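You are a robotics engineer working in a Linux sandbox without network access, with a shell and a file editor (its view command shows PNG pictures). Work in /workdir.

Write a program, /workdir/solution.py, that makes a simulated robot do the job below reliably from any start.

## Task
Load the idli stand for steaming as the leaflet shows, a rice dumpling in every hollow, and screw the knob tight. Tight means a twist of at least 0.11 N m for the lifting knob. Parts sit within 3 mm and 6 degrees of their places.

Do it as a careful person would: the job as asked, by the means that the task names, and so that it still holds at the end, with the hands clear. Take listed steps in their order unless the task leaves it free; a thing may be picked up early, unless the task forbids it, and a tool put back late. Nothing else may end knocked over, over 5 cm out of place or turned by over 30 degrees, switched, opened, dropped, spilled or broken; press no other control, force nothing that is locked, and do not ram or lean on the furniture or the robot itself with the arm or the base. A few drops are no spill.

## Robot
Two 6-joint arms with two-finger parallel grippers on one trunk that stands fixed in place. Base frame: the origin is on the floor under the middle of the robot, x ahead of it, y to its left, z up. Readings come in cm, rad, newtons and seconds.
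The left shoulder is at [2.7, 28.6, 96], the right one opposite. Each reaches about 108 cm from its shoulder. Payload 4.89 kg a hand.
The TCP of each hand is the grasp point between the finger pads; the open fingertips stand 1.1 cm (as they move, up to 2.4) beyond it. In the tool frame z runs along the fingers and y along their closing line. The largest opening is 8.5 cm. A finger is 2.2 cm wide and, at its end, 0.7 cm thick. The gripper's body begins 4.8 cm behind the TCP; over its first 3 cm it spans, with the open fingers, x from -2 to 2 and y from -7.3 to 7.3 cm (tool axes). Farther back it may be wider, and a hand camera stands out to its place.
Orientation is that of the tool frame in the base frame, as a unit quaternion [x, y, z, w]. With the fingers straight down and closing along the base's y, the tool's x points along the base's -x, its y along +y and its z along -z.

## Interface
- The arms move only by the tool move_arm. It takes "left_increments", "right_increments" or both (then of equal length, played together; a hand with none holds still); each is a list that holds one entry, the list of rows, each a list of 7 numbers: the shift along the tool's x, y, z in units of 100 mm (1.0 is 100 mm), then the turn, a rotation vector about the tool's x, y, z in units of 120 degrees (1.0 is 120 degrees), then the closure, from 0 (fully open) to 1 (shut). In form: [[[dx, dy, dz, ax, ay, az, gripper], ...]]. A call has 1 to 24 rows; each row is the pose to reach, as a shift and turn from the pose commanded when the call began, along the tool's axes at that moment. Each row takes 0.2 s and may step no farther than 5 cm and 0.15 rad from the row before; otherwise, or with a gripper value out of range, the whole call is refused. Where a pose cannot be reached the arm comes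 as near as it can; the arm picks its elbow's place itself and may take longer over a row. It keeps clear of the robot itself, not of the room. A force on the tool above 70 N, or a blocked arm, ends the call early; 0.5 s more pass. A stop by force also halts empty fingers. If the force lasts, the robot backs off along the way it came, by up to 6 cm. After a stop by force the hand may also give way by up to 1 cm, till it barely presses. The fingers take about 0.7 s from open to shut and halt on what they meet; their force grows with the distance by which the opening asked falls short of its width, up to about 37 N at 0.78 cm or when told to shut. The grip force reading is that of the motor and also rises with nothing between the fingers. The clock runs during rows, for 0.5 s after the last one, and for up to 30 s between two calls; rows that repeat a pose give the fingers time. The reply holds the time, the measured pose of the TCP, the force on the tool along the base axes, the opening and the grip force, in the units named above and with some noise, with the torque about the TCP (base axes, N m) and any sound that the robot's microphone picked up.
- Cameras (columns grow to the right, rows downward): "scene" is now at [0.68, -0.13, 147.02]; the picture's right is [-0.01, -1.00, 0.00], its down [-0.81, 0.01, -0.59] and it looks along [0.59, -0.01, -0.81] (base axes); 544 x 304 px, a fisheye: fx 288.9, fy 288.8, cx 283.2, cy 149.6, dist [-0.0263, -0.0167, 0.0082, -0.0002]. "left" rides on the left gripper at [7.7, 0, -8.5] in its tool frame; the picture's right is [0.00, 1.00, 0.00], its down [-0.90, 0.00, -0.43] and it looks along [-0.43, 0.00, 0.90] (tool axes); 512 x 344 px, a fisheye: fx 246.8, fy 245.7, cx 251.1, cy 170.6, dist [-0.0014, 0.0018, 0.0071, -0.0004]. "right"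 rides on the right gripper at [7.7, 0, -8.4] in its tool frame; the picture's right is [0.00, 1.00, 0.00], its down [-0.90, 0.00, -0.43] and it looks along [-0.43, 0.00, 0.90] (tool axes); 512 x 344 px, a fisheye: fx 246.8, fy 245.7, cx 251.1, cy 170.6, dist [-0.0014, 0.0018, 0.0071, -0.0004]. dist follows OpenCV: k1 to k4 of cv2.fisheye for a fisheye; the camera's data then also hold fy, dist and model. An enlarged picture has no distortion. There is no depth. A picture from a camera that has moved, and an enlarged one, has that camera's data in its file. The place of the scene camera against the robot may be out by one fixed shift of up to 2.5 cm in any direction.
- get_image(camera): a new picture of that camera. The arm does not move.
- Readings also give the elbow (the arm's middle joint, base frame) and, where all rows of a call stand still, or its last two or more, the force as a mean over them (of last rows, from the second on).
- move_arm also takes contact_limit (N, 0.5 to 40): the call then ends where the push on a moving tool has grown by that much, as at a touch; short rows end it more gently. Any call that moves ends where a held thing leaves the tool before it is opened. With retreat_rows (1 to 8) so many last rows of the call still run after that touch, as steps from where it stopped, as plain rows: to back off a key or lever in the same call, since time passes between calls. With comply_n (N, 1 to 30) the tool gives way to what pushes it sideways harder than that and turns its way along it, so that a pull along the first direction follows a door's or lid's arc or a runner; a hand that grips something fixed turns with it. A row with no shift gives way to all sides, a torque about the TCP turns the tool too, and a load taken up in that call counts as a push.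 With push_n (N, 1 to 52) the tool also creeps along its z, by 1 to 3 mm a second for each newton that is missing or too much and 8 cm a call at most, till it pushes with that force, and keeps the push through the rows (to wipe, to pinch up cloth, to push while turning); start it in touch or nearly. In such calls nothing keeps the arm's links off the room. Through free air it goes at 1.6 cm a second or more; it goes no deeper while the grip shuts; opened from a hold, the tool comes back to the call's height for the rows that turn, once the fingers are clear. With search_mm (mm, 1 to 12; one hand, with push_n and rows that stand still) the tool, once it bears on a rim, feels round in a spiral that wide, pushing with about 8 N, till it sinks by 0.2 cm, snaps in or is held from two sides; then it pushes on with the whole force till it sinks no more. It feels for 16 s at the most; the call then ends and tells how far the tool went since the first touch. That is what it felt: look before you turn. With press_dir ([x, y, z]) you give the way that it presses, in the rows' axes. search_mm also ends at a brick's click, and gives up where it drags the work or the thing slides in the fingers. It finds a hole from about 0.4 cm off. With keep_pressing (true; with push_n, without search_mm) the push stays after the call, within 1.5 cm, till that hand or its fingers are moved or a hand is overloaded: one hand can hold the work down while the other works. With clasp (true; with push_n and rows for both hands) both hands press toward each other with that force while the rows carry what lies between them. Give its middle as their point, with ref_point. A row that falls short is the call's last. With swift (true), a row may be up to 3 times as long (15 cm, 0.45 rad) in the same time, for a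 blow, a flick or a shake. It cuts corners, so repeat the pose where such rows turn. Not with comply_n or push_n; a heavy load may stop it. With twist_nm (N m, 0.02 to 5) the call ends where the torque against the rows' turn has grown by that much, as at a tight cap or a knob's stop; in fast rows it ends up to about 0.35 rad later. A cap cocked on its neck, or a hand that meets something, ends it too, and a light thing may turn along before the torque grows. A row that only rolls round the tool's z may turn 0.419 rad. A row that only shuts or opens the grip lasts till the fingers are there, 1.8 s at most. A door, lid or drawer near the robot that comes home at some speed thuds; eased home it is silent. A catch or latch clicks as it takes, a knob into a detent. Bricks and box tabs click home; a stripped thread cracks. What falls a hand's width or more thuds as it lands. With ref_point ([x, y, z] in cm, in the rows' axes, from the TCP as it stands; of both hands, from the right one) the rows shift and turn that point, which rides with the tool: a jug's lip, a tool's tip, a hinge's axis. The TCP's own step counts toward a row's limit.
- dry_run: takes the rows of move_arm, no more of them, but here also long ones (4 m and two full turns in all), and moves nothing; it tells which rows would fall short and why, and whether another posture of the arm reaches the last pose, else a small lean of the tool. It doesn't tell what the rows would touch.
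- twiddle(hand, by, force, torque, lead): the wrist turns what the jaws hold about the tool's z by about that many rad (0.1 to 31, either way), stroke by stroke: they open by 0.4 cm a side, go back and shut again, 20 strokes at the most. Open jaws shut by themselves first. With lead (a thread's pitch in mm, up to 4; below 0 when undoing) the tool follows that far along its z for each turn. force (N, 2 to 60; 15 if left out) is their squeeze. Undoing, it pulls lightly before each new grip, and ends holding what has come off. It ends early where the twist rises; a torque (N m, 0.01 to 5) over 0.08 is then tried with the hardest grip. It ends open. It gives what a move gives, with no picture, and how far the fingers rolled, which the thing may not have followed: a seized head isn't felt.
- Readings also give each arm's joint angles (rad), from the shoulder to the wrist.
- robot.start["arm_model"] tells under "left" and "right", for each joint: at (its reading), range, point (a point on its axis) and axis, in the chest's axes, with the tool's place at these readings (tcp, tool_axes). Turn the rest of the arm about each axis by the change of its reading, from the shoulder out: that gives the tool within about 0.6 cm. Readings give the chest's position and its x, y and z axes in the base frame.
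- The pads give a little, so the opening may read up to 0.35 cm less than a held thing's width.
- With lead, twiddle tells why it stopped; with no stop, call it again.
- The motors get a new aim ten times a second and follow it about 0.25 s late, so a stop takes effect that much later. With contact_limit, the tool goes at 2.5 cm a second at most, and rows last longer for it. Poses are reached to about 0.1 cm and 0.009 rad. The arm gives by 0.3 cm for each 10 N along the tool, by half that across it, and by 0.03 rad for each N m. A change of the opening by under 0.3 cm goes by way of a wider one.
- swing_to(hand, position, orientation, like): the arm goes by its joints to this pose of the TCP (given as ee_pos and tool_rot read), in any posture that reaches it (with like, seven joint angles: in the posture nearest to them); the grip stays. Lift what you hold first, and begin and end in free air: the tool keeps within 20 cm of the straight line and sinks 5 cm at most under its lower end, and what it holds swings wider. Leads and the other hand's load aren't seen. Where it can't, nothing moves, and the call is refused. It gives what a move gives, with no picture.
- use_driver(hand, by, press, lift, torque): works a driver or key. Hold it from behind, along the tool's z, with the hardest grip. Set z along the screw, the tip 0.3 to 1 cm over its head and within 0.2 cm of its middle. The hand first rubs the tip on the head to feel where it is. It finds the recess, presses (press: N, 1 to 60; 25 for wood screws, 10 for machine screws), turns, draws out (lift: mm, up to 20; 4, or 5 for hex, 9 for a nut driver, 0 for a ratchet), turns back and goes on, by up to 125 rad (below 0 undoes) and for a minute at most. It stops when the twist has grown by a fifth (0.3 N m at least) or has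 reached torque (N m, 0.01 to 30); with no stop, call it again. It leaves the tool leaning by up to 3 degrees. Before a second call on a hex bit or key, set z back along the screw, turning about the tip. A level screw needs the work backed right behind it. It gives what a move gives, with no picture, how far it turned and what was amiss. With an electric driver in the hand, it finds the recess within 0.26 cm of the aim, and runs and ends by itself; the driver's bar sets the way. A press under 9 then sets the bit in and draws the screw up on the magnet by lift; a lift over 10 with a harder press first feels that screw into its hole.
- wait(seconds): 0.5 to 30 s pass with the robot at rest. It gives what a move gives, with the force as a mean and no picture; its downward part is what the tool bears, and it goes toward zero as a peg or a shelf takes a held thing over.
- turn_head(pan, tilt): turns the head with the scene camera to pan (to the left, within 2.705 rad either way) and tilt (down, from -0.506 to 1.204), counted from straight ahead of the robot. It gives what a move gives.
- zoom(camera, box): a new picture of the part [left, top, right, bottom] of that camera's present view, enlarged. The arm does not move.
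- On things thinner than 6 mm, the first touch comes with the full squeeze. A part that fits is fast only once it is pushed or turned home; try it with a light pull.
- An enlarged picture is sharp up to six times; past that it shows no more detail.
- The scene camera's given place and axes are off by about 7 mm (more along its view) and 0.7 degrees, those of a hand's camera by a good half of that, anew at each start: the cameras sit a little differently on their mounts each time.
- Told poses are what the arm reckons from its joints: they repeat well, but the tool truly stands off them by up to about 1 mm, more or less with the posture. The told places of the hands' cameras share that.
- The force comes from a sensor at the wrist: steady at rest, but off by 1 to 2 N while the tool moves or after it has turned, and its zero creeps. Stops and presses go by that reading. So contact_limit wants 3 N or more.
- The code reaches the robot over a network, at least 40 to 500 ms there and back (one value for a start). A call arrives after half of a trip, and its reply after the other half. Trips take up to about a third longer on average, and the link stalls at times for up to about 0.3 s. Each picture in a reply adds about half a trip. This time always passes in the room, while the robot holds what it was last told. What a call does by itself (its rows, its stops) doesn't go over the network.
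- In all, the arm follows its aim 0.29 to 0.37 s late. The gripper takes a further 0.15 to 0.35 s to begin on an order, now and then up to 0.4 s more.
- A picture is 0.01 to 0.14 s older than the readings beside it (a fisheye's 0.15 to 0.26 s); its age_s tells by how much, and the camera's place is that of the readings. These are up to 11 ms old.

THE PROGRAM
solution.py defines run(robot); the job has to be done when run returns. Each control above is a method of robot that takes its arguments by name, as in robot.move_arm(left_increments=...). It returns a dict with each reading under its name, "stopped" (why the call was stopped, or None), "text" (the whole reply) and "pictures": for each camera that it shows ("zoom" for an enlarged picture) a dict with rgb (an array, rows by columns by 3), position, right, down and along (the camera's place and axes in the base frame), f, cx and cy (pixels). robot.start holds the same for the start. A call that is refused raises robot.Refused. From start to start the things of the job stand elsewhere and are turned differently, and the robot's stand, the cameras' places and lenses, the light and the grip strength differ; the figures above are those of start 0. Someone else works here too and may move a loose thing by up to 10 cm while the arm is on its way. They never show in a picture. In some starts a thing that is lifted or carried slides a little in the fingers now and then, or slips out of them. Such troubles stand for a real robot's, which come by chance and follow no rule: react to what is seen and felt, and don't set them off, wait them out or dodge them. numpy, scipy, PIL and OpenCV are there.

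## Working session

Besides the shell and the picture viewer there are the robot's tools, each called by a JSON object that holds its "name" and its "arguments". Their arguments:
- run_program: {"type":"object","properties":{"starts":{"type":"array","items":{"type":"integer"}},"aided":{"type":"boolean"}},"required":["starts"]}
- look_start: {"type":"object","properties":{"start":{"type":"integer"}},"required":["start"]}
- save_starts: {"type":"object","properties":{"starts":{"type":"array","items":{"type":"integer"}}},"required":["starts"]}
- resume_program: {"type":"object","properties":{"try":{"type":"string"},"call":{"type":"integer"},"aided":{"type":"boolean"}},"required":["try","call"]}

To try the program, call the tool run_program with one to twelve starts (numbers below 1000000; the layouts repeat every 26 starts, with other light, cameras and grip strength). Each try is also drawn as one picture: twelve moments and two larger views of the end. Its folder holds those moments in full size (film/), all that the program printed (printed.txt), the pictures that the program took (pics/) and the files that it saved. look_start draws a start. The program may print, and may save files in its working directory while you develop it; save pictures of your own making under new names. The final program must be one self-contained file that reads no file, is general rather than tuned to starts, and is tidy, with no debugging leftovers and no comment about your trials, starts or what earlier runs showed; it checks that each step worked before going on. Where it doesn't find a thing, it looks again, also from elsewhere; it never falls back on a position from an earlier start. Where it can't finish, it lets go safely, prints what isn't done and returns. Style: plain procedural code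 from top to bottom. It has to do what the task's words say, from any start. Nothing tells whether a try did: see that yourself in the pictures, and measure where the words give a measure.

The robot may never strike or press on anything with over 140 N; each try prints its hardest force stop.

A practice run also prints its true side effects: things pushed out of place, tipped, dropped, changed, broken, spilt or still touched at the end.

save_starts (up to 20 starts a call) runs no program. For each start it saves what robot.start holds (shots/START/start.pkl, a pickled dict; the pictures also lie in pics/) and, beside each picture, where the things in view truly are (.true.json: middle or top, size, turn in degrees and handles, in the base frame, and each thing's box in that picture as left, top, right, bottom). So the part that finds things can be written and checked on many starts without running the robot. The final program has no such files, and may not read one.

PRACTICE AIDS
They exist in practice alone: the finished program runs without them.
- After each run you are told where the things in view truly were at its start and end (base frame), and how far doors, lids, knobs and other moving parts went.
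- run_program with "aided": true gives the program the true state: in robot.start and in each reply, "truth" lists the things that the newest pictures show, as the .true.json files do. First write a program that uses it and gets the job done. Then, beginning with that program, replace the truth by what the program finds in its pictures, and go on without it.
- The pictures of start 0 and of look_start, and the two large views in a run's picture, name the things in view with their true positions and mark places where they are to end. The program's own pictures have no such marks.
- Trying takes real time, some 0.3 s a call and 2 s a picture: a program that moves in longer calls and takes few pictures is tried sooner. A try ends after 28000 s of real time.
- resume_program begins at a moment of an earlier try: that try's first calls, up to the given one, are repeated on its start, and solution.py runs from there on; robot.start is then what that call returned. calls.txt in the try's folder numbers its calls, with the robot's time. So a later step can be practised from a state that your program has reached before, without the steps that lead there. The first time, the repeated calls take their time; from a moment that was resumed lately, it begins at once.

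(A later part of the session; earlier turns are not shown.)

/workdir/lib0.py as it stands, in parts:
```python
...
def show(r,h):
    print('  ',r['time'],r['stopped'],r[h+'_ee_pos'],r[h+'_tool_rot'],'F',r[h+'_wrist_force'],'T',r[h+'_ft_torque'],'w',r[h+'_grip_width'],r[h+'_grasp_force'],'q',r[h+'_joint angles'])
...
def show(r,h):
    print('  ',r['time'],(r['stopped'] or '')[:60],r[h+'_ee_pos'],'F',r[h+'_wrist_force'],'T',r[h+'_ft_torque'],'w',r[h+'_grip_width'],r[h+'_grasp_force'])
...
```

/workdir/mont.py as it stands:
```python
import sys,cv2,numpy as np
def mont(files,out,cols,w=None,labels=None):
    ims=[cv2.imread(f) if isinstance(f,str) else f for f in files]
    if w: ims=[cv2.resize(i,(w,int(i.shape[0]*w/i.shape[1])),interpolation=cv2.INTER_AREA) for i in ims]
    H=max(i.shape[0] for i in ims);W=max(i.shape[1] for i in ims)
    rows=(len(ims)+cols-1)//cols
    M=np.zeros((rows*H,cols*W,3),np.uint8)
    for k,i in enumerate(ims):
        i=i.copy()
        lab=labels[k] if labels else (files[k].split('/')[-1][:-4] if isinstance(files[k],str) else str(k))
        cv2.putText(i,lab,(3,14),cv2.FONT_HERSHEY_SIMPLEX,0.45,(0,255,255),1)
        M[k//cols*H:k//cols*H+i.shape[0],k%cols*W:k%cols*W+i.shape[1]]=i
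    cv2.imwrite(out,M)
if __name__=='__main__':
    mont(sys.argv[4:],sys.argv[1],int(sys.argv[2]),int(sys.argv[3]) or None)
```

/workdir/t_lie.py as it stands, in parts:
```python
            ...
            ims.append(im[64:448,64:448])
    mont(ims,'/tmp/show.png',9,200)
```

{"name": "run_program", "arguments": {"starts": [1000,1001,1002,1003,1004,1005,1006,1007,1008,1009]}}

```text
start 1000: the program ran to its end; ended at 717 s after 309 calls; force stops 0; side effects: none; picture: runs/035_start1000/film.png
truly, at the start (base frame, cm): stand foot middle [73.4, -22.1, 81.5], turned -73.0 degrees; idli plate middle [71.2, 9.7, 75.4], turned -167.0 degrees; rice dumpling middle [70.3, -9.1, 75.7], turned 72.0 degrees; rice dumpling middle [86.0, -15.2, 75.7], turned 149.0 degrees; rice dumpling middle [68.8, -61.4, 75.7], turned -162.0 degrees; brass spacer middle [62.3, -27.5, 74.9], turned -166.0 degrees; idli plate middle [75.3, 34.7, 75.4], turned 5.0 degrees; rice dumpling middle [62.3, -40.1, 75.7], turned -6.0 degrees; rice dumpling middle [71.3, -39.0, 76.1], turned -143.0 degrees; rice dumpling middle [103.6, -46.3, 75.7], turned -160.0 degrees; brass spacer middle [83.8, -8.2, 74.9], turned -7.0 degrees; idli plate middle [90.6, 4.5, 75.4], turned 91.0 degrees; rice dumpling middle [90.0, -43.6, 75.7], turned 56.0 degrees; rice dumpling middle [101.8, -40.5, 75.7], turned 94.0 degrees; rice dumpling middle [90.9, -58.8, 75.7], turned -17.0 degrees; lifting knob middle [89.3, -9.0, 75.7], turned 156.0 degrees
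truly, at the end (base frame, cm): stand foot middle [73.4, -22.1, 81.5], turned -76.0 degrees; idli plate middle [73.3, -22.1, 77.0], turned 164.0 degrees; rice dumpling middle [74.5, -17.7, 77.6], turned 24.0 degrees; rice dumpling middle [76.4, -25.2, 77.6], turned -150.0 degrees; rice dumpling middle [76.4, -25.3, 87.0], turned -137.0 degrees; idli plate middle [73.3, -22.1, 86.4], turned -77.0 degrees; rice dumpling middle [69.1, -23.2, 77.6], turned -133.0 degrees; rice dumpling middle [74.8, -17.8, 87.0], turned -120.0 degrees; brass spacer middle [73.4, -22.1, 84.0], turned -20.0 degrees; idli plate middle [73.3, -22.1, 81.7], turned 43.0 degrees; rice dumpling middle [68.9, -23.1, 82.3], turned 105.0 degrees; rice dumpling middle [69.1, -23.0, 87.0], turned 3.0 degrees; lifting knob middle [73.4, -22.1, 89.5], turned 114.0 degrees
The stand is loaded, and the knob took a twist of 0.16 N m.

start 1001: the program ran to its end; ended at 853 s after 343 calls; force stops 0; side effects: none; picture: runs/035_start1001/film.png
truly, at the start (base frame, cm): stand foot middle [86.2, -15.2, 81.5], turned 91.0 degrees; idli plate middle [69.7, -14.7, 75.4], turned -179.0 degrees; rice dumpling middle [88.8, -32.0, 75.7], turned 3.0 degrees; rice dumpling middle [77.3, -56.6, 75.7], turned 90.0 degrees; rice dumpling middle [69.6, -35.7, 76.1], turned 153.0 degrees; brass spacer middle [63.6, -28.3, 74.9], turned -110.0 degrees; idli plate middle [70.5, 30.7, 75.4], turned -16.0 degrees; rice dumpling middle [79.8, -34.8, 76.1], turned 12.0 degrees; rice dumpling middle [63.9, -52.8, 75.7], turned -65.0 degrees; rice dumpling middle [111.8, -47.1, 75.7], turned 165.0 degrees; brass spacer middle [89.7, -25.1, 74.9], turned -143.0 degrees; idli plate middle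 [88.9, 3.1, 75.4], turned -165.0 degrees; rice dumpling middle [63.5, -42.3, 75.7], turned 164.0 degrees; rice dumpling middle [101.9, -53.4, 75.7], turned -79.0 degrees; rice dumpling middle [79.3, -26.6, 75.7], turned 111.0 degrees; lifting knob middle [94.9, -35.2, 75.7], turned -45.0 degrees
truly, at the end (base frame, cm): stand foot middle [86.2, -15.4, 81.5], turned 91.0 degrees; idli plate middle [86.1, -15.4, 77.0], turned 166.0 degrees; rice dumpling middle [87.1, -10.9, 87.0], turned 143.0 degrees; idli plate middle [86.2, -15.3, 86.4], turned -71.0 degrees; rice dumpling middle [81.9, -16.6, 77.6], turned 105.0 degrees; rice dumpling middle [82.0, -16.8, 87.0], turned -75.0 degrees; rice dumpling middle [81.9, -16.7, 82.3], turned -178.0 degrees; idli plate middle [86.2, -15.3, 81.7], turned 169.0 degrees; rice dumpling middle [89.5, -18.2, 87.0], turned -64.0 degrees; lifting knob middle [86.2, -15.4, 89.5], turned -59.0 degrees
Looking again, as the fingers did not get hold of the plate.
The stand is loaded, and the knob took a twist of 0.19 N m.

start 1002: the program ran to its end; ended at 834 s after 327 calls; force stops 0; side effects: none; picture: runs/035_start1002/film.png
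truly, at the start (base frame, cm): stand foot middle [78.6, -20.1, 81.5], turned -11.0 degrees; idli plate middle [70.3, 1.1, 75.4], turned -91.0 degrees; rice dumpling middle [71.3, -43.2, 76.1], turned -163.0 degrees; rice dumpling middle [68.9, -54.3, 76.1], turned -105.0 degrees; rice dumpling middle [94.5, -31.1, 75.7], turned -143.0 degrees; brass spacer middle [72.6, -31.5, 74.9], turned 112.0 degrees; idli plate middle [91.1, 25.1, 75.4], turned 79.0 degrees; rice dumpling middle [94.8, -44.8, 75.7], turned 86.0 degrees; rice dumpling middle [88.1, -64.0, 75.7], turned 91.0 degrees; rice dumpling middle [65.8, -31.7, 75.7], turned -47.0 degrees; brass spacer middle [104.4, -41.6, 74.9], turned 102.0 degrees; idli plate middle [89.2, -0.9, 75.4], turned 96.0 degrees; rice dumpling middle [90.7, -16.0, 75.7], turned 46.0 degrees; rice dumpling middle [94.9, -53.5, 75.7], turned -134.0 degrees; rice dumpling middle [66.4, -23.8, 75.7], turned -40.0 degrees; lifting knob middle [104.7, -46.8, 75.7], turned -80.0 degrees
truly, at the end (base frame, cm): stand foot middle [78.6, -20.1, 81.5], turned -11.0 degrees; idli plate middle [78.5, -20.1, 81.7], turned -68.0 degrees; rice dumpling middle [82.0, -23.1, 87.0], turned -17.0 degrees; idli plate middle [78.6, -20.1, 86.4], turned 52.0 degrees; rice dumpling middle [74.5, -21.9, 82.3], turned 104.0 degrees; rice dumpling middle [74.3, -21.9, 87.0], turned 116.0 degrees; rice dumpling middle [74.4, -21.9, 77.6], turned -35.0 degrees; idli plate middle [78.5, -20.1, 77.0], turned 52.0 degrees; rice dumpling middle [79.3, -15.9, 77.6], turned 9.0 degrees; rice dumpling middle [79.2, -15.9, 87.0], turned -80.0 degrees; rice dumpling middle [81.9, -23.0, 77.6], turned 35.0 degrees; lifting knob middle [78.6, -20.1, 89.5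], turned -102.0 degrees
The stand is loaded, and the knob took a twist of 0.16 N m.

start 1003: the program ran to its end; ended at 893 s after 356 calls; force stops 0; side effects: none; picture: runs/035_start1003/film.png
truly, at the start (base frame, cm): stand foot middle [85.4, -6.4, 81.5], turned -89.0 degrees; idli plate middle [80.2, 11.6, 75.4], turned -87.0 degrees; rice dumpling middle [97.4, -31.5, 75.7], turned -57.0 degrees; rice dumpling middle [91.4, -33.0, 75.7], turned -79.0 degrees; rice dumpling middle [70.3, -9.3, 75.7], turned 155.0 degrees; brass spacer middle [72.0, -2.8, 74.9], turned 48.0 degrees; idli plate middle [75.5, 36.4, 75.4], turned 64.0 degrees; rice dumpling middle [78.3, -21.2, 75.7], turned 159.0 degrees; rice dumpling middle [95.4, -7.5, 75.7], turned -59.0 degrees; rice dumpling middle [85.8, -20.9, 75.7], turned -51.0 degrees; brass spacer middle [69.7, -18.9, 74.9], turned -137.0 degrees; idli plate middle [99.3, 30.7, 75.4], turned -177.0 degrees; rice dumpling middle [93.1, -53.5, 75.7], turned -161.0 degrees; rice dumpling middle [96.0, -14.7, 75.7], turned -115.0 degrees; rice dumpling middle [105.1, -42.9, 75.7], turned -161.0 degrees; lifting knob middle [97.2, -42.3, 75.7], turned -4.0 degrees
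truly, at the end (base frame, cm): stand foot middle [85.3, -6.2, 81.5], turned -90.0 degrees; idli plate middle [85.3, -6.2, 77.0], turned -72.0 degrees; rice dumpling middle [86.5, -2.0, 87.0], turned -26.0 degrees; rice dumpling middle [81.2, -7.6, 82.3], turned -61.0 degrees; rice dumpling middle [86.3, -2.0, 82.3], turned 105.0 degrees; brass spacer middle [85.4, -6.2, 79.3], turned 35.0 degrees; idli plate middle [85.3, -6.2, 86.4], turned 46.0 degrees; rice dumpling middle [88.7, -9.3, 82.3], turned 122.0 degrees; rice dumpling middle [86.2, -1.9, 77.6], turned -106.0 degrees; rice dumpling middle [81.1, -7.6, 77.6], turned -45.0 degrees; brass spacer middle [85.3, -6.2, 84.0], turned -134.0 degrees; idli plate middle [85.3, -6.2, 81.7], turned 168.0 degrees; rice dumpling middle [81.0, -7.6, 87.0], turned -130.0 degrees; rice dumpling middle [88.5, -9.1, 77.6], turned -52.0 degrees; rice dumpling middle [88.6, -9.5, 87.0], turned -150.0 degrees; lifting knob middle [85.3, -6.2, 89.5], turned -7.0 degrees
Looking again, as the fingers did not get hold of the plate.
The stand is loaded, and the knob took a twist of 0.16 N m.

start 1004: the program ran to its end; ended at 965 s after 381 calls; force stops 0; side effects: none; picture: runs/035_start1004/film.png
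truly, at the start (base frame, cm): stand foot middle [77.0, -6.1, 81.5], turned -5.0 degrees; idli plate middle [69.2, 10.2, 75.4], turned -90.0 degrees; rice dumpling middle [91.9, -37.6, 75.7], turned 35.0 degrees; rice dumpling middle [86.2, -47.2, 75.7], turned 107.0 degrees; rice dumpling middle [71.9, -51.5, 75.7], turned -18.0 degrees; brass spacer middle [90.8, -31.4, 74.9], turned 41.0 degrees; idli plate middle [67.3, 34.0, 75.4], turned 148.0 degrees; rice dumpling middle [90.7, -10.2, 75.7], turned -48.0 degrees; rice dumpling middle [79.1, -17.3, 75.7], turned 40.0 degrees; rice dumpling middle [86.4, -41.4, 75.7], turned -10.0 degrees; brass spacer middle [79.3, -23.5, 74.9], turned -76.0 degrees; idli plate middle [88.4, 21.5, 75.4], turned -96.0 degrees; rice dumpling middle [72.0, -57.6, 75.7], turned 116.0 degrees; rice dumpling middle [72.3, -18.4, 75.7], turned 129.0 degrees; rice dumpling middle [62.7, -17.0, 75.7], turned -146.0 degrees; lifting knob middle [110.5, -30.3, 75.7], turned 125.0 degrees
truly, at the end (base frame, cm): stand foot middle [68.3, -8.5, 81.5], turned -8.0 degrees; idli plate middle [68.3, -8.5, 77.0], turned -58.0 degrees; rice dumpling middle [71.9, -10.8, 87.0], turned 133.0 degrees; rice dumpling middle [68.4, -3.9, 87.0], turned 46.0 degrees; idli plate middle [68.2, -8.5, 86.4], turned 58.0 degrees; rice dumpling middle [64.5, -10.9, 77.6], turned 57.0 degrees; rice dumpling middle [64.6, -10.8, 82.3], turned 19.0 degrees; brass spacer middle [68.2, -8.6, 79.3], turned -2.0 degrees; idli plate middle [68.3, -8.6, 81.7], turned -59.0 degrees; rice dumpling middle [64.4, -10.4, 87.0], turned 172.0 degrees; rice dumpling middle [72.3, -10.6, 77.6], turned 129.0 degrees; lifting knob middle [68.3, -8.5, 89.5], turned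 81.0 degrees
Looking again, as the spacer slipped out of the fingers.
Looking again, as the plate slipped out of the fingers.
The stand is loaded, and the knob took a twist of 0.16 N m.

start 1005: the program ran to its end; ended at 747 s after 306 calls; force stops 0; side effects: none; picture: runs/035_start1005/film.png
truly, at the start (base frame, cm): stand foot middle [91.4, -21.2, 81.5], turned -93.0 degrees; idli plate middle [70.5, 8.7, 75.4], turned 96.0 degrees; rice dumpling middle [98.7, -35.4, 75.7], turned -150.0 degrees; rice dumpling middle [64.8, -56.4, 75.7], turned -102.0 degrees; rice dumpling middle [61.8, -44.9, 75.7], turned -24.0 degrees; brass spacer middle [77.9, -18.3, 74.9], turned -175.0 degrees; idli plate middle [74.1, 32.6, 75.4], turned -80.0 degrees; rice dumpling middle [70.7, -5.2, 75.7], turned -123.0 degrees; rice dumpling middle [71.2, -12.0, 75.7], turned 146.0 degrees; rice dumpling middle [92.0, -58.0, 75.7], turned 119.0 degrees; brass spacer middle [87.7, -11.5, 74.9], turned 76.0 degrees; idli plate middle [89.4, 5.0, 75.4], turned -177.0 degrees; rice dumpling middle [78.3, -60.4, 75.7], turned 62.0 degrees; rice dumpling middle [71.8, -21.8, 75.7], turned -103.0 degrees; rice dumpling middle [81.0, -11.7, 75.7], turned -11.0 degrees; lifting knob middle [96.2, -46.6, 75.7], turned 134.0 degrees
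truly, at the end (base frame, cm): stand foot middle [87.9, -22.2, 81.5], turned -93.0 degrees; idli plate middle [87.9, -22.2, 81.7], turned 45.0 degrees; rice dumpling middle [83.5, -23.5, 77.6], turned -140.0 degrees; rice dumpling middle [83.8, -23.3, 87.0], turned -70.0 degrees; rice dumpling middle [83.6, -23.2, 82.3], turned 1.0 degrees; brass spacer middle [87.9, -22.2, 84.0], turned -156.0 degrees; idli plate middle [87.9, -22.2, 86.4], turned -76.0 degrees; rice dumpling middle [89.2, -17.8, 82.3], turned -178.0 degrees; rice dumpling middle [90.9, -25.2, 82.3], turned 100.0 degrees; rice dumpling middle [91.0, -25.4, 87.0], turned 142.0 degrees; brass spacer middle [88.0, -22.2, 79.3], turned 163.0 degrees; idli plate middle [87.9, -22.2, 77.0], turned 166.0 degrees; rice dumpling middle [89.1, -17.9, 87.0], turned 117.0 degrees; rice dumpling middle [89.0, -17.8, 77.6], turned -145.0 degrees; rice dumpling middle [91.0, -25.4, 77.6], turned 46.0 degrees; lifting knob middle [87.9, -22.2, 89.5], turned 110.0 degrees
The stand is loaded, and the knob took a twist of 0.18 N m.

start 1006: the program ran to its end; ended at 901 s after 375 calls; force stops 0; side effects: none; picture: runs/035_start1006/film.png
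truly, at the start (base frame, cm): stand foot middle [87.4, -14.8, 81.5], turned 105.0 degrees; idli plate middle [75.3, 4.0, 75.4], turned -83.0 degrees; rice dumpling middle [68.1, -56.0, 75.7], turned -21.0 degrees; rice dumpling middle [91.8, -28.1, 75.7], turned 69.0 degrees; rice dumpling middle [61.3, -33.6, 75.7], turned 96.0 degrees; brass spacer middle [76.9, -21.7, 74.9], turned 154.0 degrees; idli plate middle [74.2, 26.3, 75.4], turned 148.0 degrees; rice dumpling middle [93.2, -56.8, 75.7], turned 53.0 degrees; rice dumpling middle [77.1, -40.2, 76.1], turned 17.0 degrees; rice dumpling middle [69.7, -18.7, 75.7], turned -59.0 degrees; brass spacer middle [100.5, -44.2, 74.9], turned -50.0 degrees; idli plate middle [98.3, 24.8, 75.4], turned -9.0 degrees; rice dumpling middle [68.7, -25.1, 75.7], turned 157.0 degrees; rice dumpling middle [94.9, -39.4, 75.7], turned -61.0 degrees; rice dumpling middle [88.5, -35.6, 75.7], turned -113.0 degrees; lifting knob middle [101.7, -51.4, 75.7], turned 140.0 degrees
truly, at the end (base frame, cm): stand foot middle [87.4, -14.7, 81.5], turned 105.0 degrees; idli plate middle [87.4, -14.7, 77.0], turned -75.0 degrees; rice dumpling middle [83.1, -15.7, 87.0], turned 39.0 degrees; rice dumpling middle [88.6, -10.3, 87.0], turned 137.0 degrees; idli plate middle [87.4, -14.7, 86.4], turned 165.0 degrees; rice dumpling middle [90.5, -17.7, 87.0], turned 70.0 degrees; rice dumpling middle [83.0, -15.7, 82.3], turned 37.0 degrees; brass spacer middle [87.3, -14.7, 84.0], turned -31.0 degrees; idli plate middle [87.4, -14.7, 81.7], turned -74.0 degrees; rice dumpling middle [83.1, -16.0, 77.6], turned -100.0 degrees; lifting knob middle [87.4, -14.7, 89.5], turned 121.0 degrees
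Looking again, as the plate slipped out of the fingers.
Looking again, as the spacer slipped out of the fingers.
The stand is loaded, and the knob took a twist of 0.17 N m.

start 1007: the program ran to its end; ended at 821 s after 344 calls; force stops 0; side effects: none; picture: runs/035_start1007/film.png
truly, at the start (base frame, cm): stand foot middle [66.6, -8.2, 81.5], turned -68.0 degrees; idli plate middle [71.6, 12.4, 75.4], turned -89.0 degrees; rice dumpling middle [92.9, -37.4, 75.7], turned 6.0 degrees; rice dumpling middle [82.8, -1.7, 75.7], turned -16.0 degrees; rice dumpling middle [78.7, -18.3, 75.7], turned 177.0 degrees; brass spacer middle [103.7, -41.9, 74.9], turned 115.0 degrees; idli plate middle [70.9, 31.6, 75.4], turned -95.0 degrees; rice dumpling middle [82.0, -57.1, 75.7], turned -146.0 degrees; rice dumpling middle [95.1, -47.2, 75.7], turned 121.0 degrees; rice dumpling middle [65.8, -22.5, 75.7], turned 6.0 degrees; brass spacer middle [83.5, -22.5, 74.9], turned -23.0 degrees; idli plate middle [98.3, 28.7, 75.4], turned 109.0 degrees; rice dumpling middle [89.7, -54.4, 75.7], turned 147.0 degrees; rice dumpling middle [98.8, -19.2, 75.7], turned -170.0 degrees; rice dumpling middle [86.3, -37.6, 75.7], turned 21.0 degrees; lifting knob middle [86.7, -16.1, 75.7], turned 80.0 degrees
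truly, at the end (base frame, cm): stand foot middle [68.6, -8.1, 81.5], turned -69.0 degrees; idli plate middle [68.6, -8.1, 77.0], turned -63.0 degrees; rice dumpling middle [64.6, -10.1, 82.3], turned 25.0 degrees; rice dumpling middle [64.6, -10.3, 77.6], turned -20.0 degrees; rice dumpling middle [72.3, -10.5, 77.6], turned -108.0 degrees; idli plate middle [68.7, -8.1, 81.7], turned 177.0 degrees; rice dumpling middle [68.9, -3.7, 87.0], turned -65.0 degrees; rice dumpling middle [72.4, -10.6, 87.0], turned 147.0 degrees; rice dumpling middle [68.9, -3.5, 77.6], turned -28.0 degrees; idli plate middle [68.6, -8.2, 86.4], turned 57.0 degrees; rice dumpling middle [64.5, -10.3, 87.0], turned -170.0 degrees; lifting knob middle [68.6, -8.1, 89.5], turned 58.0 degrees
Looking again, as the plate slipped out of the fingers.
The stand is loaded, and the knob took a twist of 0.18 N m.

start 1008: the program ran to its end; ended at 784 s after 313 calls; force stops 0; side effects: none; picture: runs/035_start1008/film.png
truly, at the start (base frame, cm): stand foot middle [87.8, -3.9, 81.5], turned -179.0 degrees; idli plate middle [71.1, 1.1, 75.4], turned -96.0 degrees; rice dumpling middle [67.0, -20.2, 75.7], turned 62.0 degrees; rice dumpling middle [62.6, -55.7, 75.7], turned 6.0 degrees; rice dumpling middle [90.5, -53.9, 75.7], turned -89.0 degrees; brass spacer middle [97.3, -4.9, 74.9], turned -84.0 degrees; idli plate middle [68.4, 26.9, 75.4], turned 94.0 degrees; rice dumpling middle [90.1, -19.2, 75.7], turned -134.0 degrees; rice dumpling middle [108.3, -46.1, 75.7], turned -109.0 degrees; rice dumpling middle [66.4, -27.9, 75.7], turned 30.0 degrees; brass spacer middle [89.7, -43.9, 74.9], turned -99.0 degrees; idli plate middle [89.6, 17.9, 75.4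], turned -96.0 degrees; rice dumpling middle [76.4, -16.8, 75.7], turned 179.0 degrees; rice dumpling middle [81.7, -55.4, 75.7], turned 93.0 degrees; rice dumpling middle [94.8, -28.1, 75.7], turned 174.0 degrees; lifting knob middle [96.8, -42.3, 75.7], turned -149.0 degrees
truly, at the end (base frame, cm): stand foot middle [85.7, -8.0, 81.5], turned -179.0 degrees; idli plate middle [85.7, -8.0, 77.0], turned -76.0 degrees; rice dumpling middle [87.0, -3.5, 82.3], turned 16.0 degrees; rice dumpling middle [81.4, -8.9, 87.0], turned 15.0 degrees; rice dumpling middle [87.1, -3.6, 87.0], turned -44.0 degrees; brass spacer middle [85.8, -8.0, 79.3], turned -99.0 degrees; idli plate middle [85.7, -7.9, 86.4], turned 43.0 degrees; rice dumpling middle [81.5, -9.0, 82.3], turned -89.0 degrees; idli plate middle [85.8, -8.0, 81.7], turned -76.0 degrees; rice dumpling middle [88.9, -11.2, 77.6], turned -120.0 degrees; rice dumpling middle [88.8, -11.1, 87.0], turned 155.0 degrees; rice dumpling middle [81.4, -8.9, 77.6], turned -165.0 degrees; lifting knob middle [85.7, -8.0, 89.5], turned -158.0 degrees
The stand is loaded, and the knob took a twist of 0.17 N m.

start 1009: the program ran to its end; ended at 777 s after 297 calls; force stops 0; side effects: none; picture: runs/035_start1009/film.png
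truly, at the start (base frame, cm): stand foot middle [85.1, -17.8, 81.5], turned -83.0 degrees; idli plate middle [72.6, 1.2, 75.4], turned -123.0 degrees; rice dumpling middle [72.4, -47.9, 76.1], turned -164.0 degrees; rice dumpling middle [70.3, -26.6, 75.7], turned 1.0 degrees; rice dumpling middle [87.2, -32.0, 75.7], turned 7.0 degrees; brass spacer middle [63.9, -20.4, 74.9], turned 75.0 degrees; idli plate middle [69.5, 28.2, 75.4], turned 42.0 degrees; rice dumpling middle [95.0, -31.0, 75.7], turned 134.0 degrees; rice dumpling middle [87.0, -59.5, 75.7], turned -128.0 degrees; rice dumpling middle [94.5, -57.5, 75.7], turned -97.0 degrees; brass spacer middle [91.1, -45.8, 74.9], turned -150.0 degrees; idli plate middle [101.5, 19.8, 75.4], turned -31.0 degrees; rice dumpling middle [95.1, -4.5, 75.7], turned -114.0 degrees; rice dumpling middle [73.3, -17.5, 75.7], turned -89.0 degrees; rice dumpling middle [73.3, -38.0, 76.1], turned -65.0 degrees; lifting knob middle [68.0, -59.2, 75.7], turned -161.0 degrees
truly, at the end (base frame, cm): stand foot middle [85.1, -17.8, 81.5], turned -83.0 degrees; idli plate middle [85.0, -17.8, 77.0], turned -74.0 degrees; rice dumpling middle [86.3, -13.7, 87.0], turned -115.0 degrees; brass spacer middle [85.1, -17.9, 79.3], turned 74.0 degrees; idli plate middle [85.1, -17.9, 86.4], turned 46.0 degrees; rice dumpling middle [80.7, -19.2, 77.6], turned 146.0 degrees; rice dumpling middle [80.8, -19.3, 87.0], turned -100.0 degrees; rice dumpling middle [88.1, -21.1, 87.0], turned -73.0 degrees; idli plate middle [85.0, -17.9, 81.7], turned -75.0 degrees; rice dumpling middle [86.1, -13.7, 82.3], turned -167.0 degrees; rice dumpling middle [86.0, -13.6, 77.6], turned -139.0 degrees; rice dumpling middle [80.8, -19.2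, 82.3], turned -51.0 degrees; lifting knob middle [85.1, -17.8, 89.5], turned -157.0 degrees
The stand is loaded, and the knob took a twist of 0.16 N m.
```

```bash
cd /workdir; ls runs/035_start1000/film runs/035_start1000/pics | head -24; ls runs/035_start1000/pics/*.png | tail -3; cat > t_end.py <<'EOF'
import sys,glob,cv2
from mont import mont
ims=[]
for d in sys.argv[1:]:
    im=cv2.imread(d+'/film.png');h=im.shape[0]
    f=sorted(glob.glob(d+'/film/*.png'))
    a=cv2.imread([x for x in f][-1]);cv2.putText(a,d[-4:],(5,20),0,.7,(0,255,0),2);ims.append(a)
mont(ims,'/tmp/show.png',3,620)
EOF
python3 t_end.py runs/035_start100?
```

```text
runs/035_start1000/film:
00_0s.png
01_27s.png
02_61s.png
03_90s.png
04_118s.png
05_148s.png
06_196s.png
07_248s.png
08_313s.png
09_391s.png
10_512s.png
11_717s.png

runs/035_start1000/pics:
000_left.json
000_left.png
000_right.json
000_right.png
000_scene.json
000_scene.png
004_zoom.json
004_zoom.png
005_zoom.json
runs/035_start1000/pics/313_right.png
runs/035_start1000/pics/318_right.png
runs/035_start1000/pics/321_right.png
```

View /workdir/runs/035_start1004/film.png

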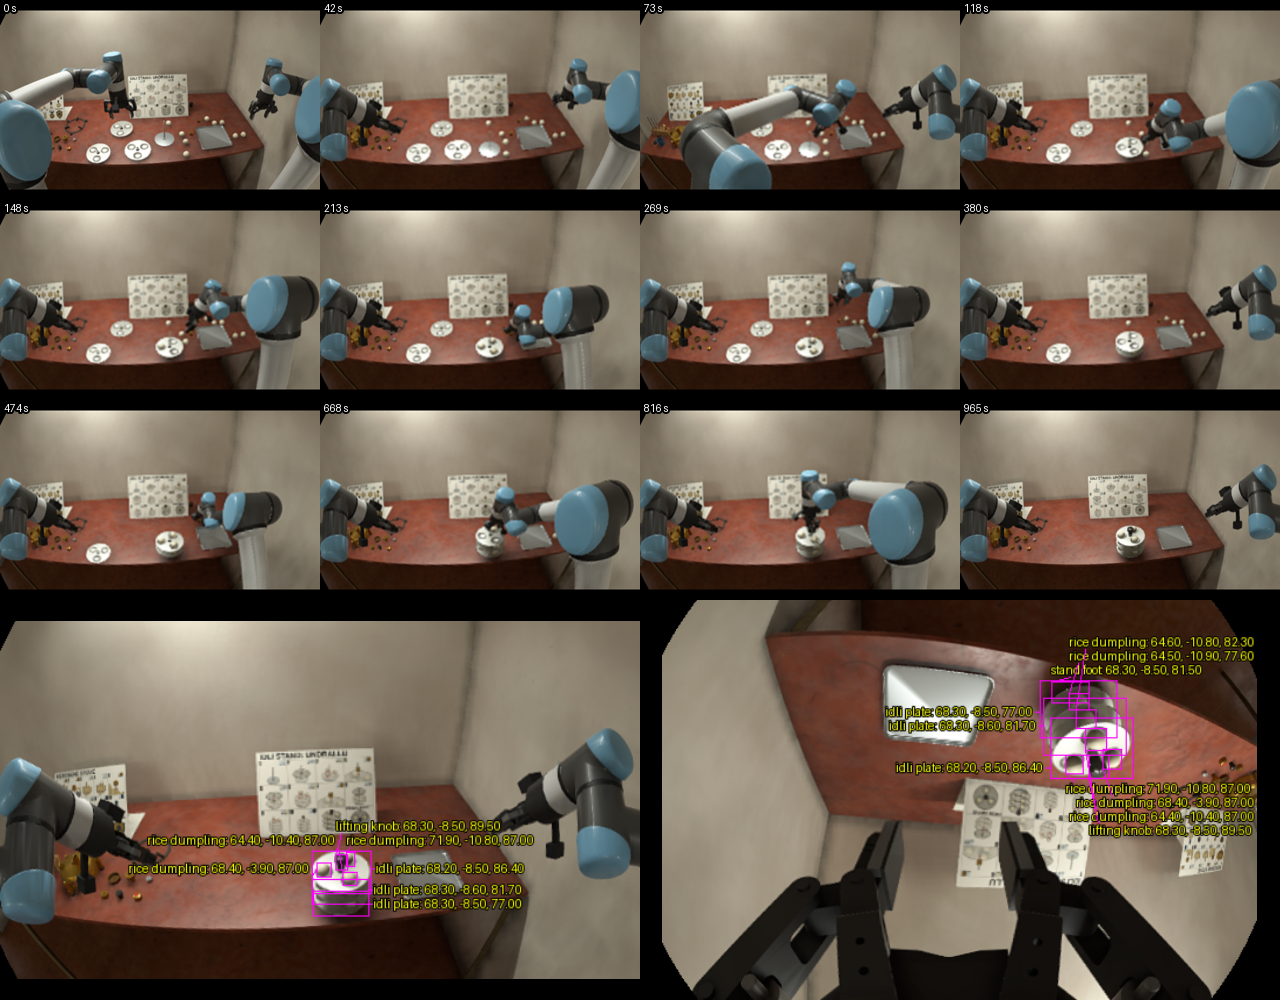

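View /tmp/show.png

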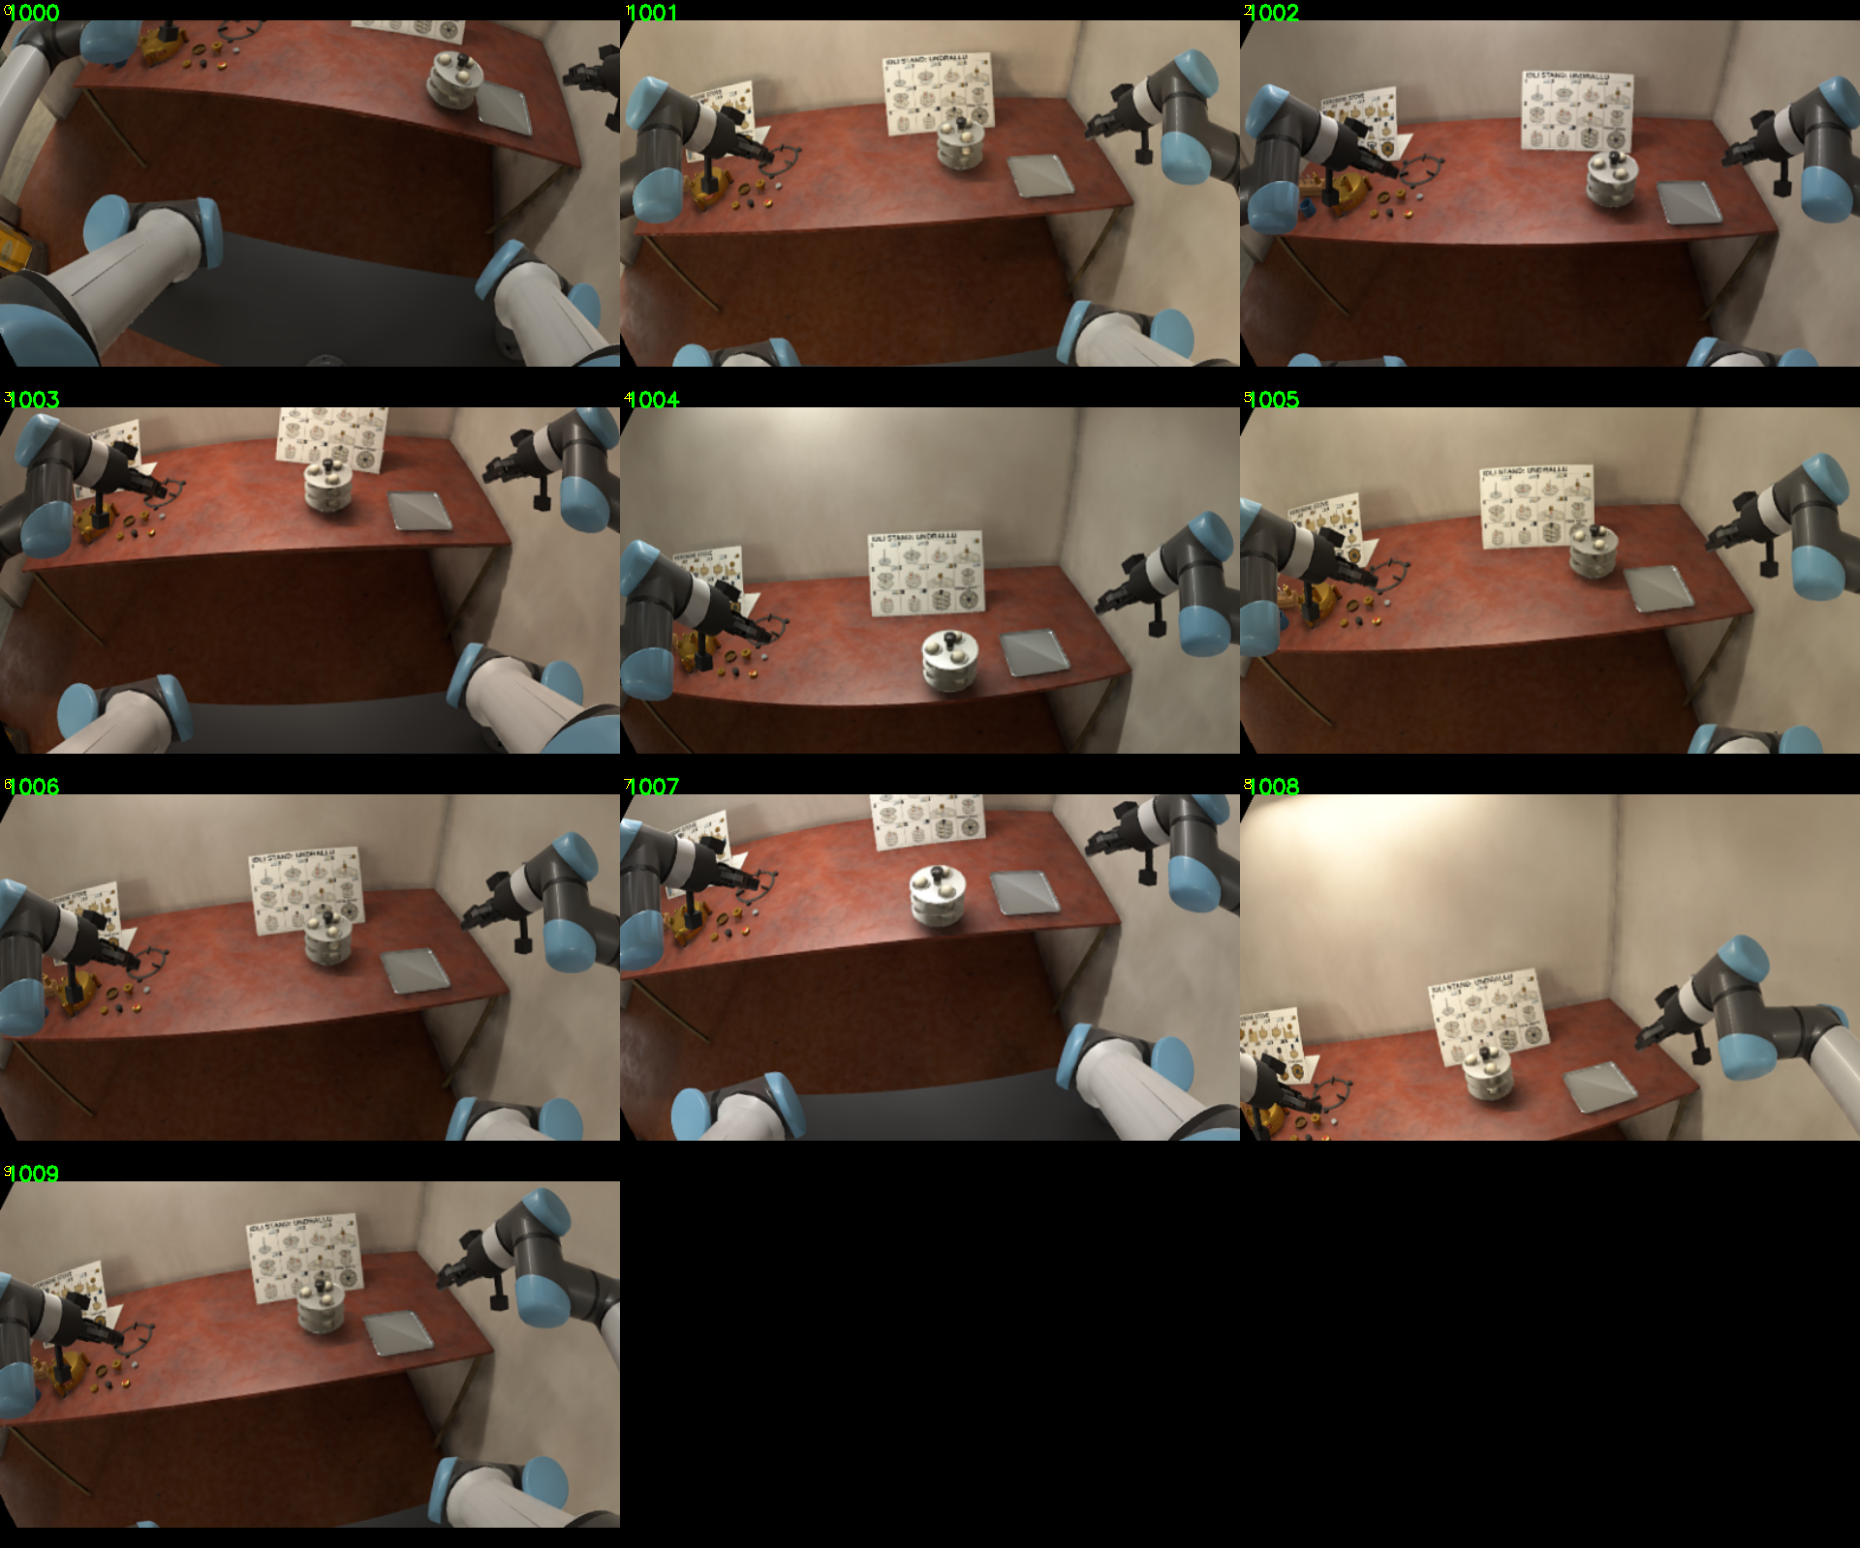

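```bash
cd /workdir && cmp solution.py core.py && wc -l solution.py && ls runs | tail -15 && cat t_end.py
```

```text
1471 solution.py
034_start67
034_start68
034_start69
034_start70
034_start71
035_start1000
035_start1001
035_start1002
035_start1003
035_start1004
035_start1005
035_start1006
035_start1007
035_start1008
035_start1009
import sys,glob,cv2
from mont import mont
ims=[]
for d in sys.argv[1:]:
    im=cv2.imread(d+'/film.png');h=im.shape[0]
    f=sorted(glob.glob(d+'/film/*.png'))
    a=cv2.imread([x for x in f][-1]);cv2.putText(a,d[-4:],(5,20),0,.7,(0,255,0),2);ims.append(a)
mont(ims,'/tmp/show.png',3,620)
```

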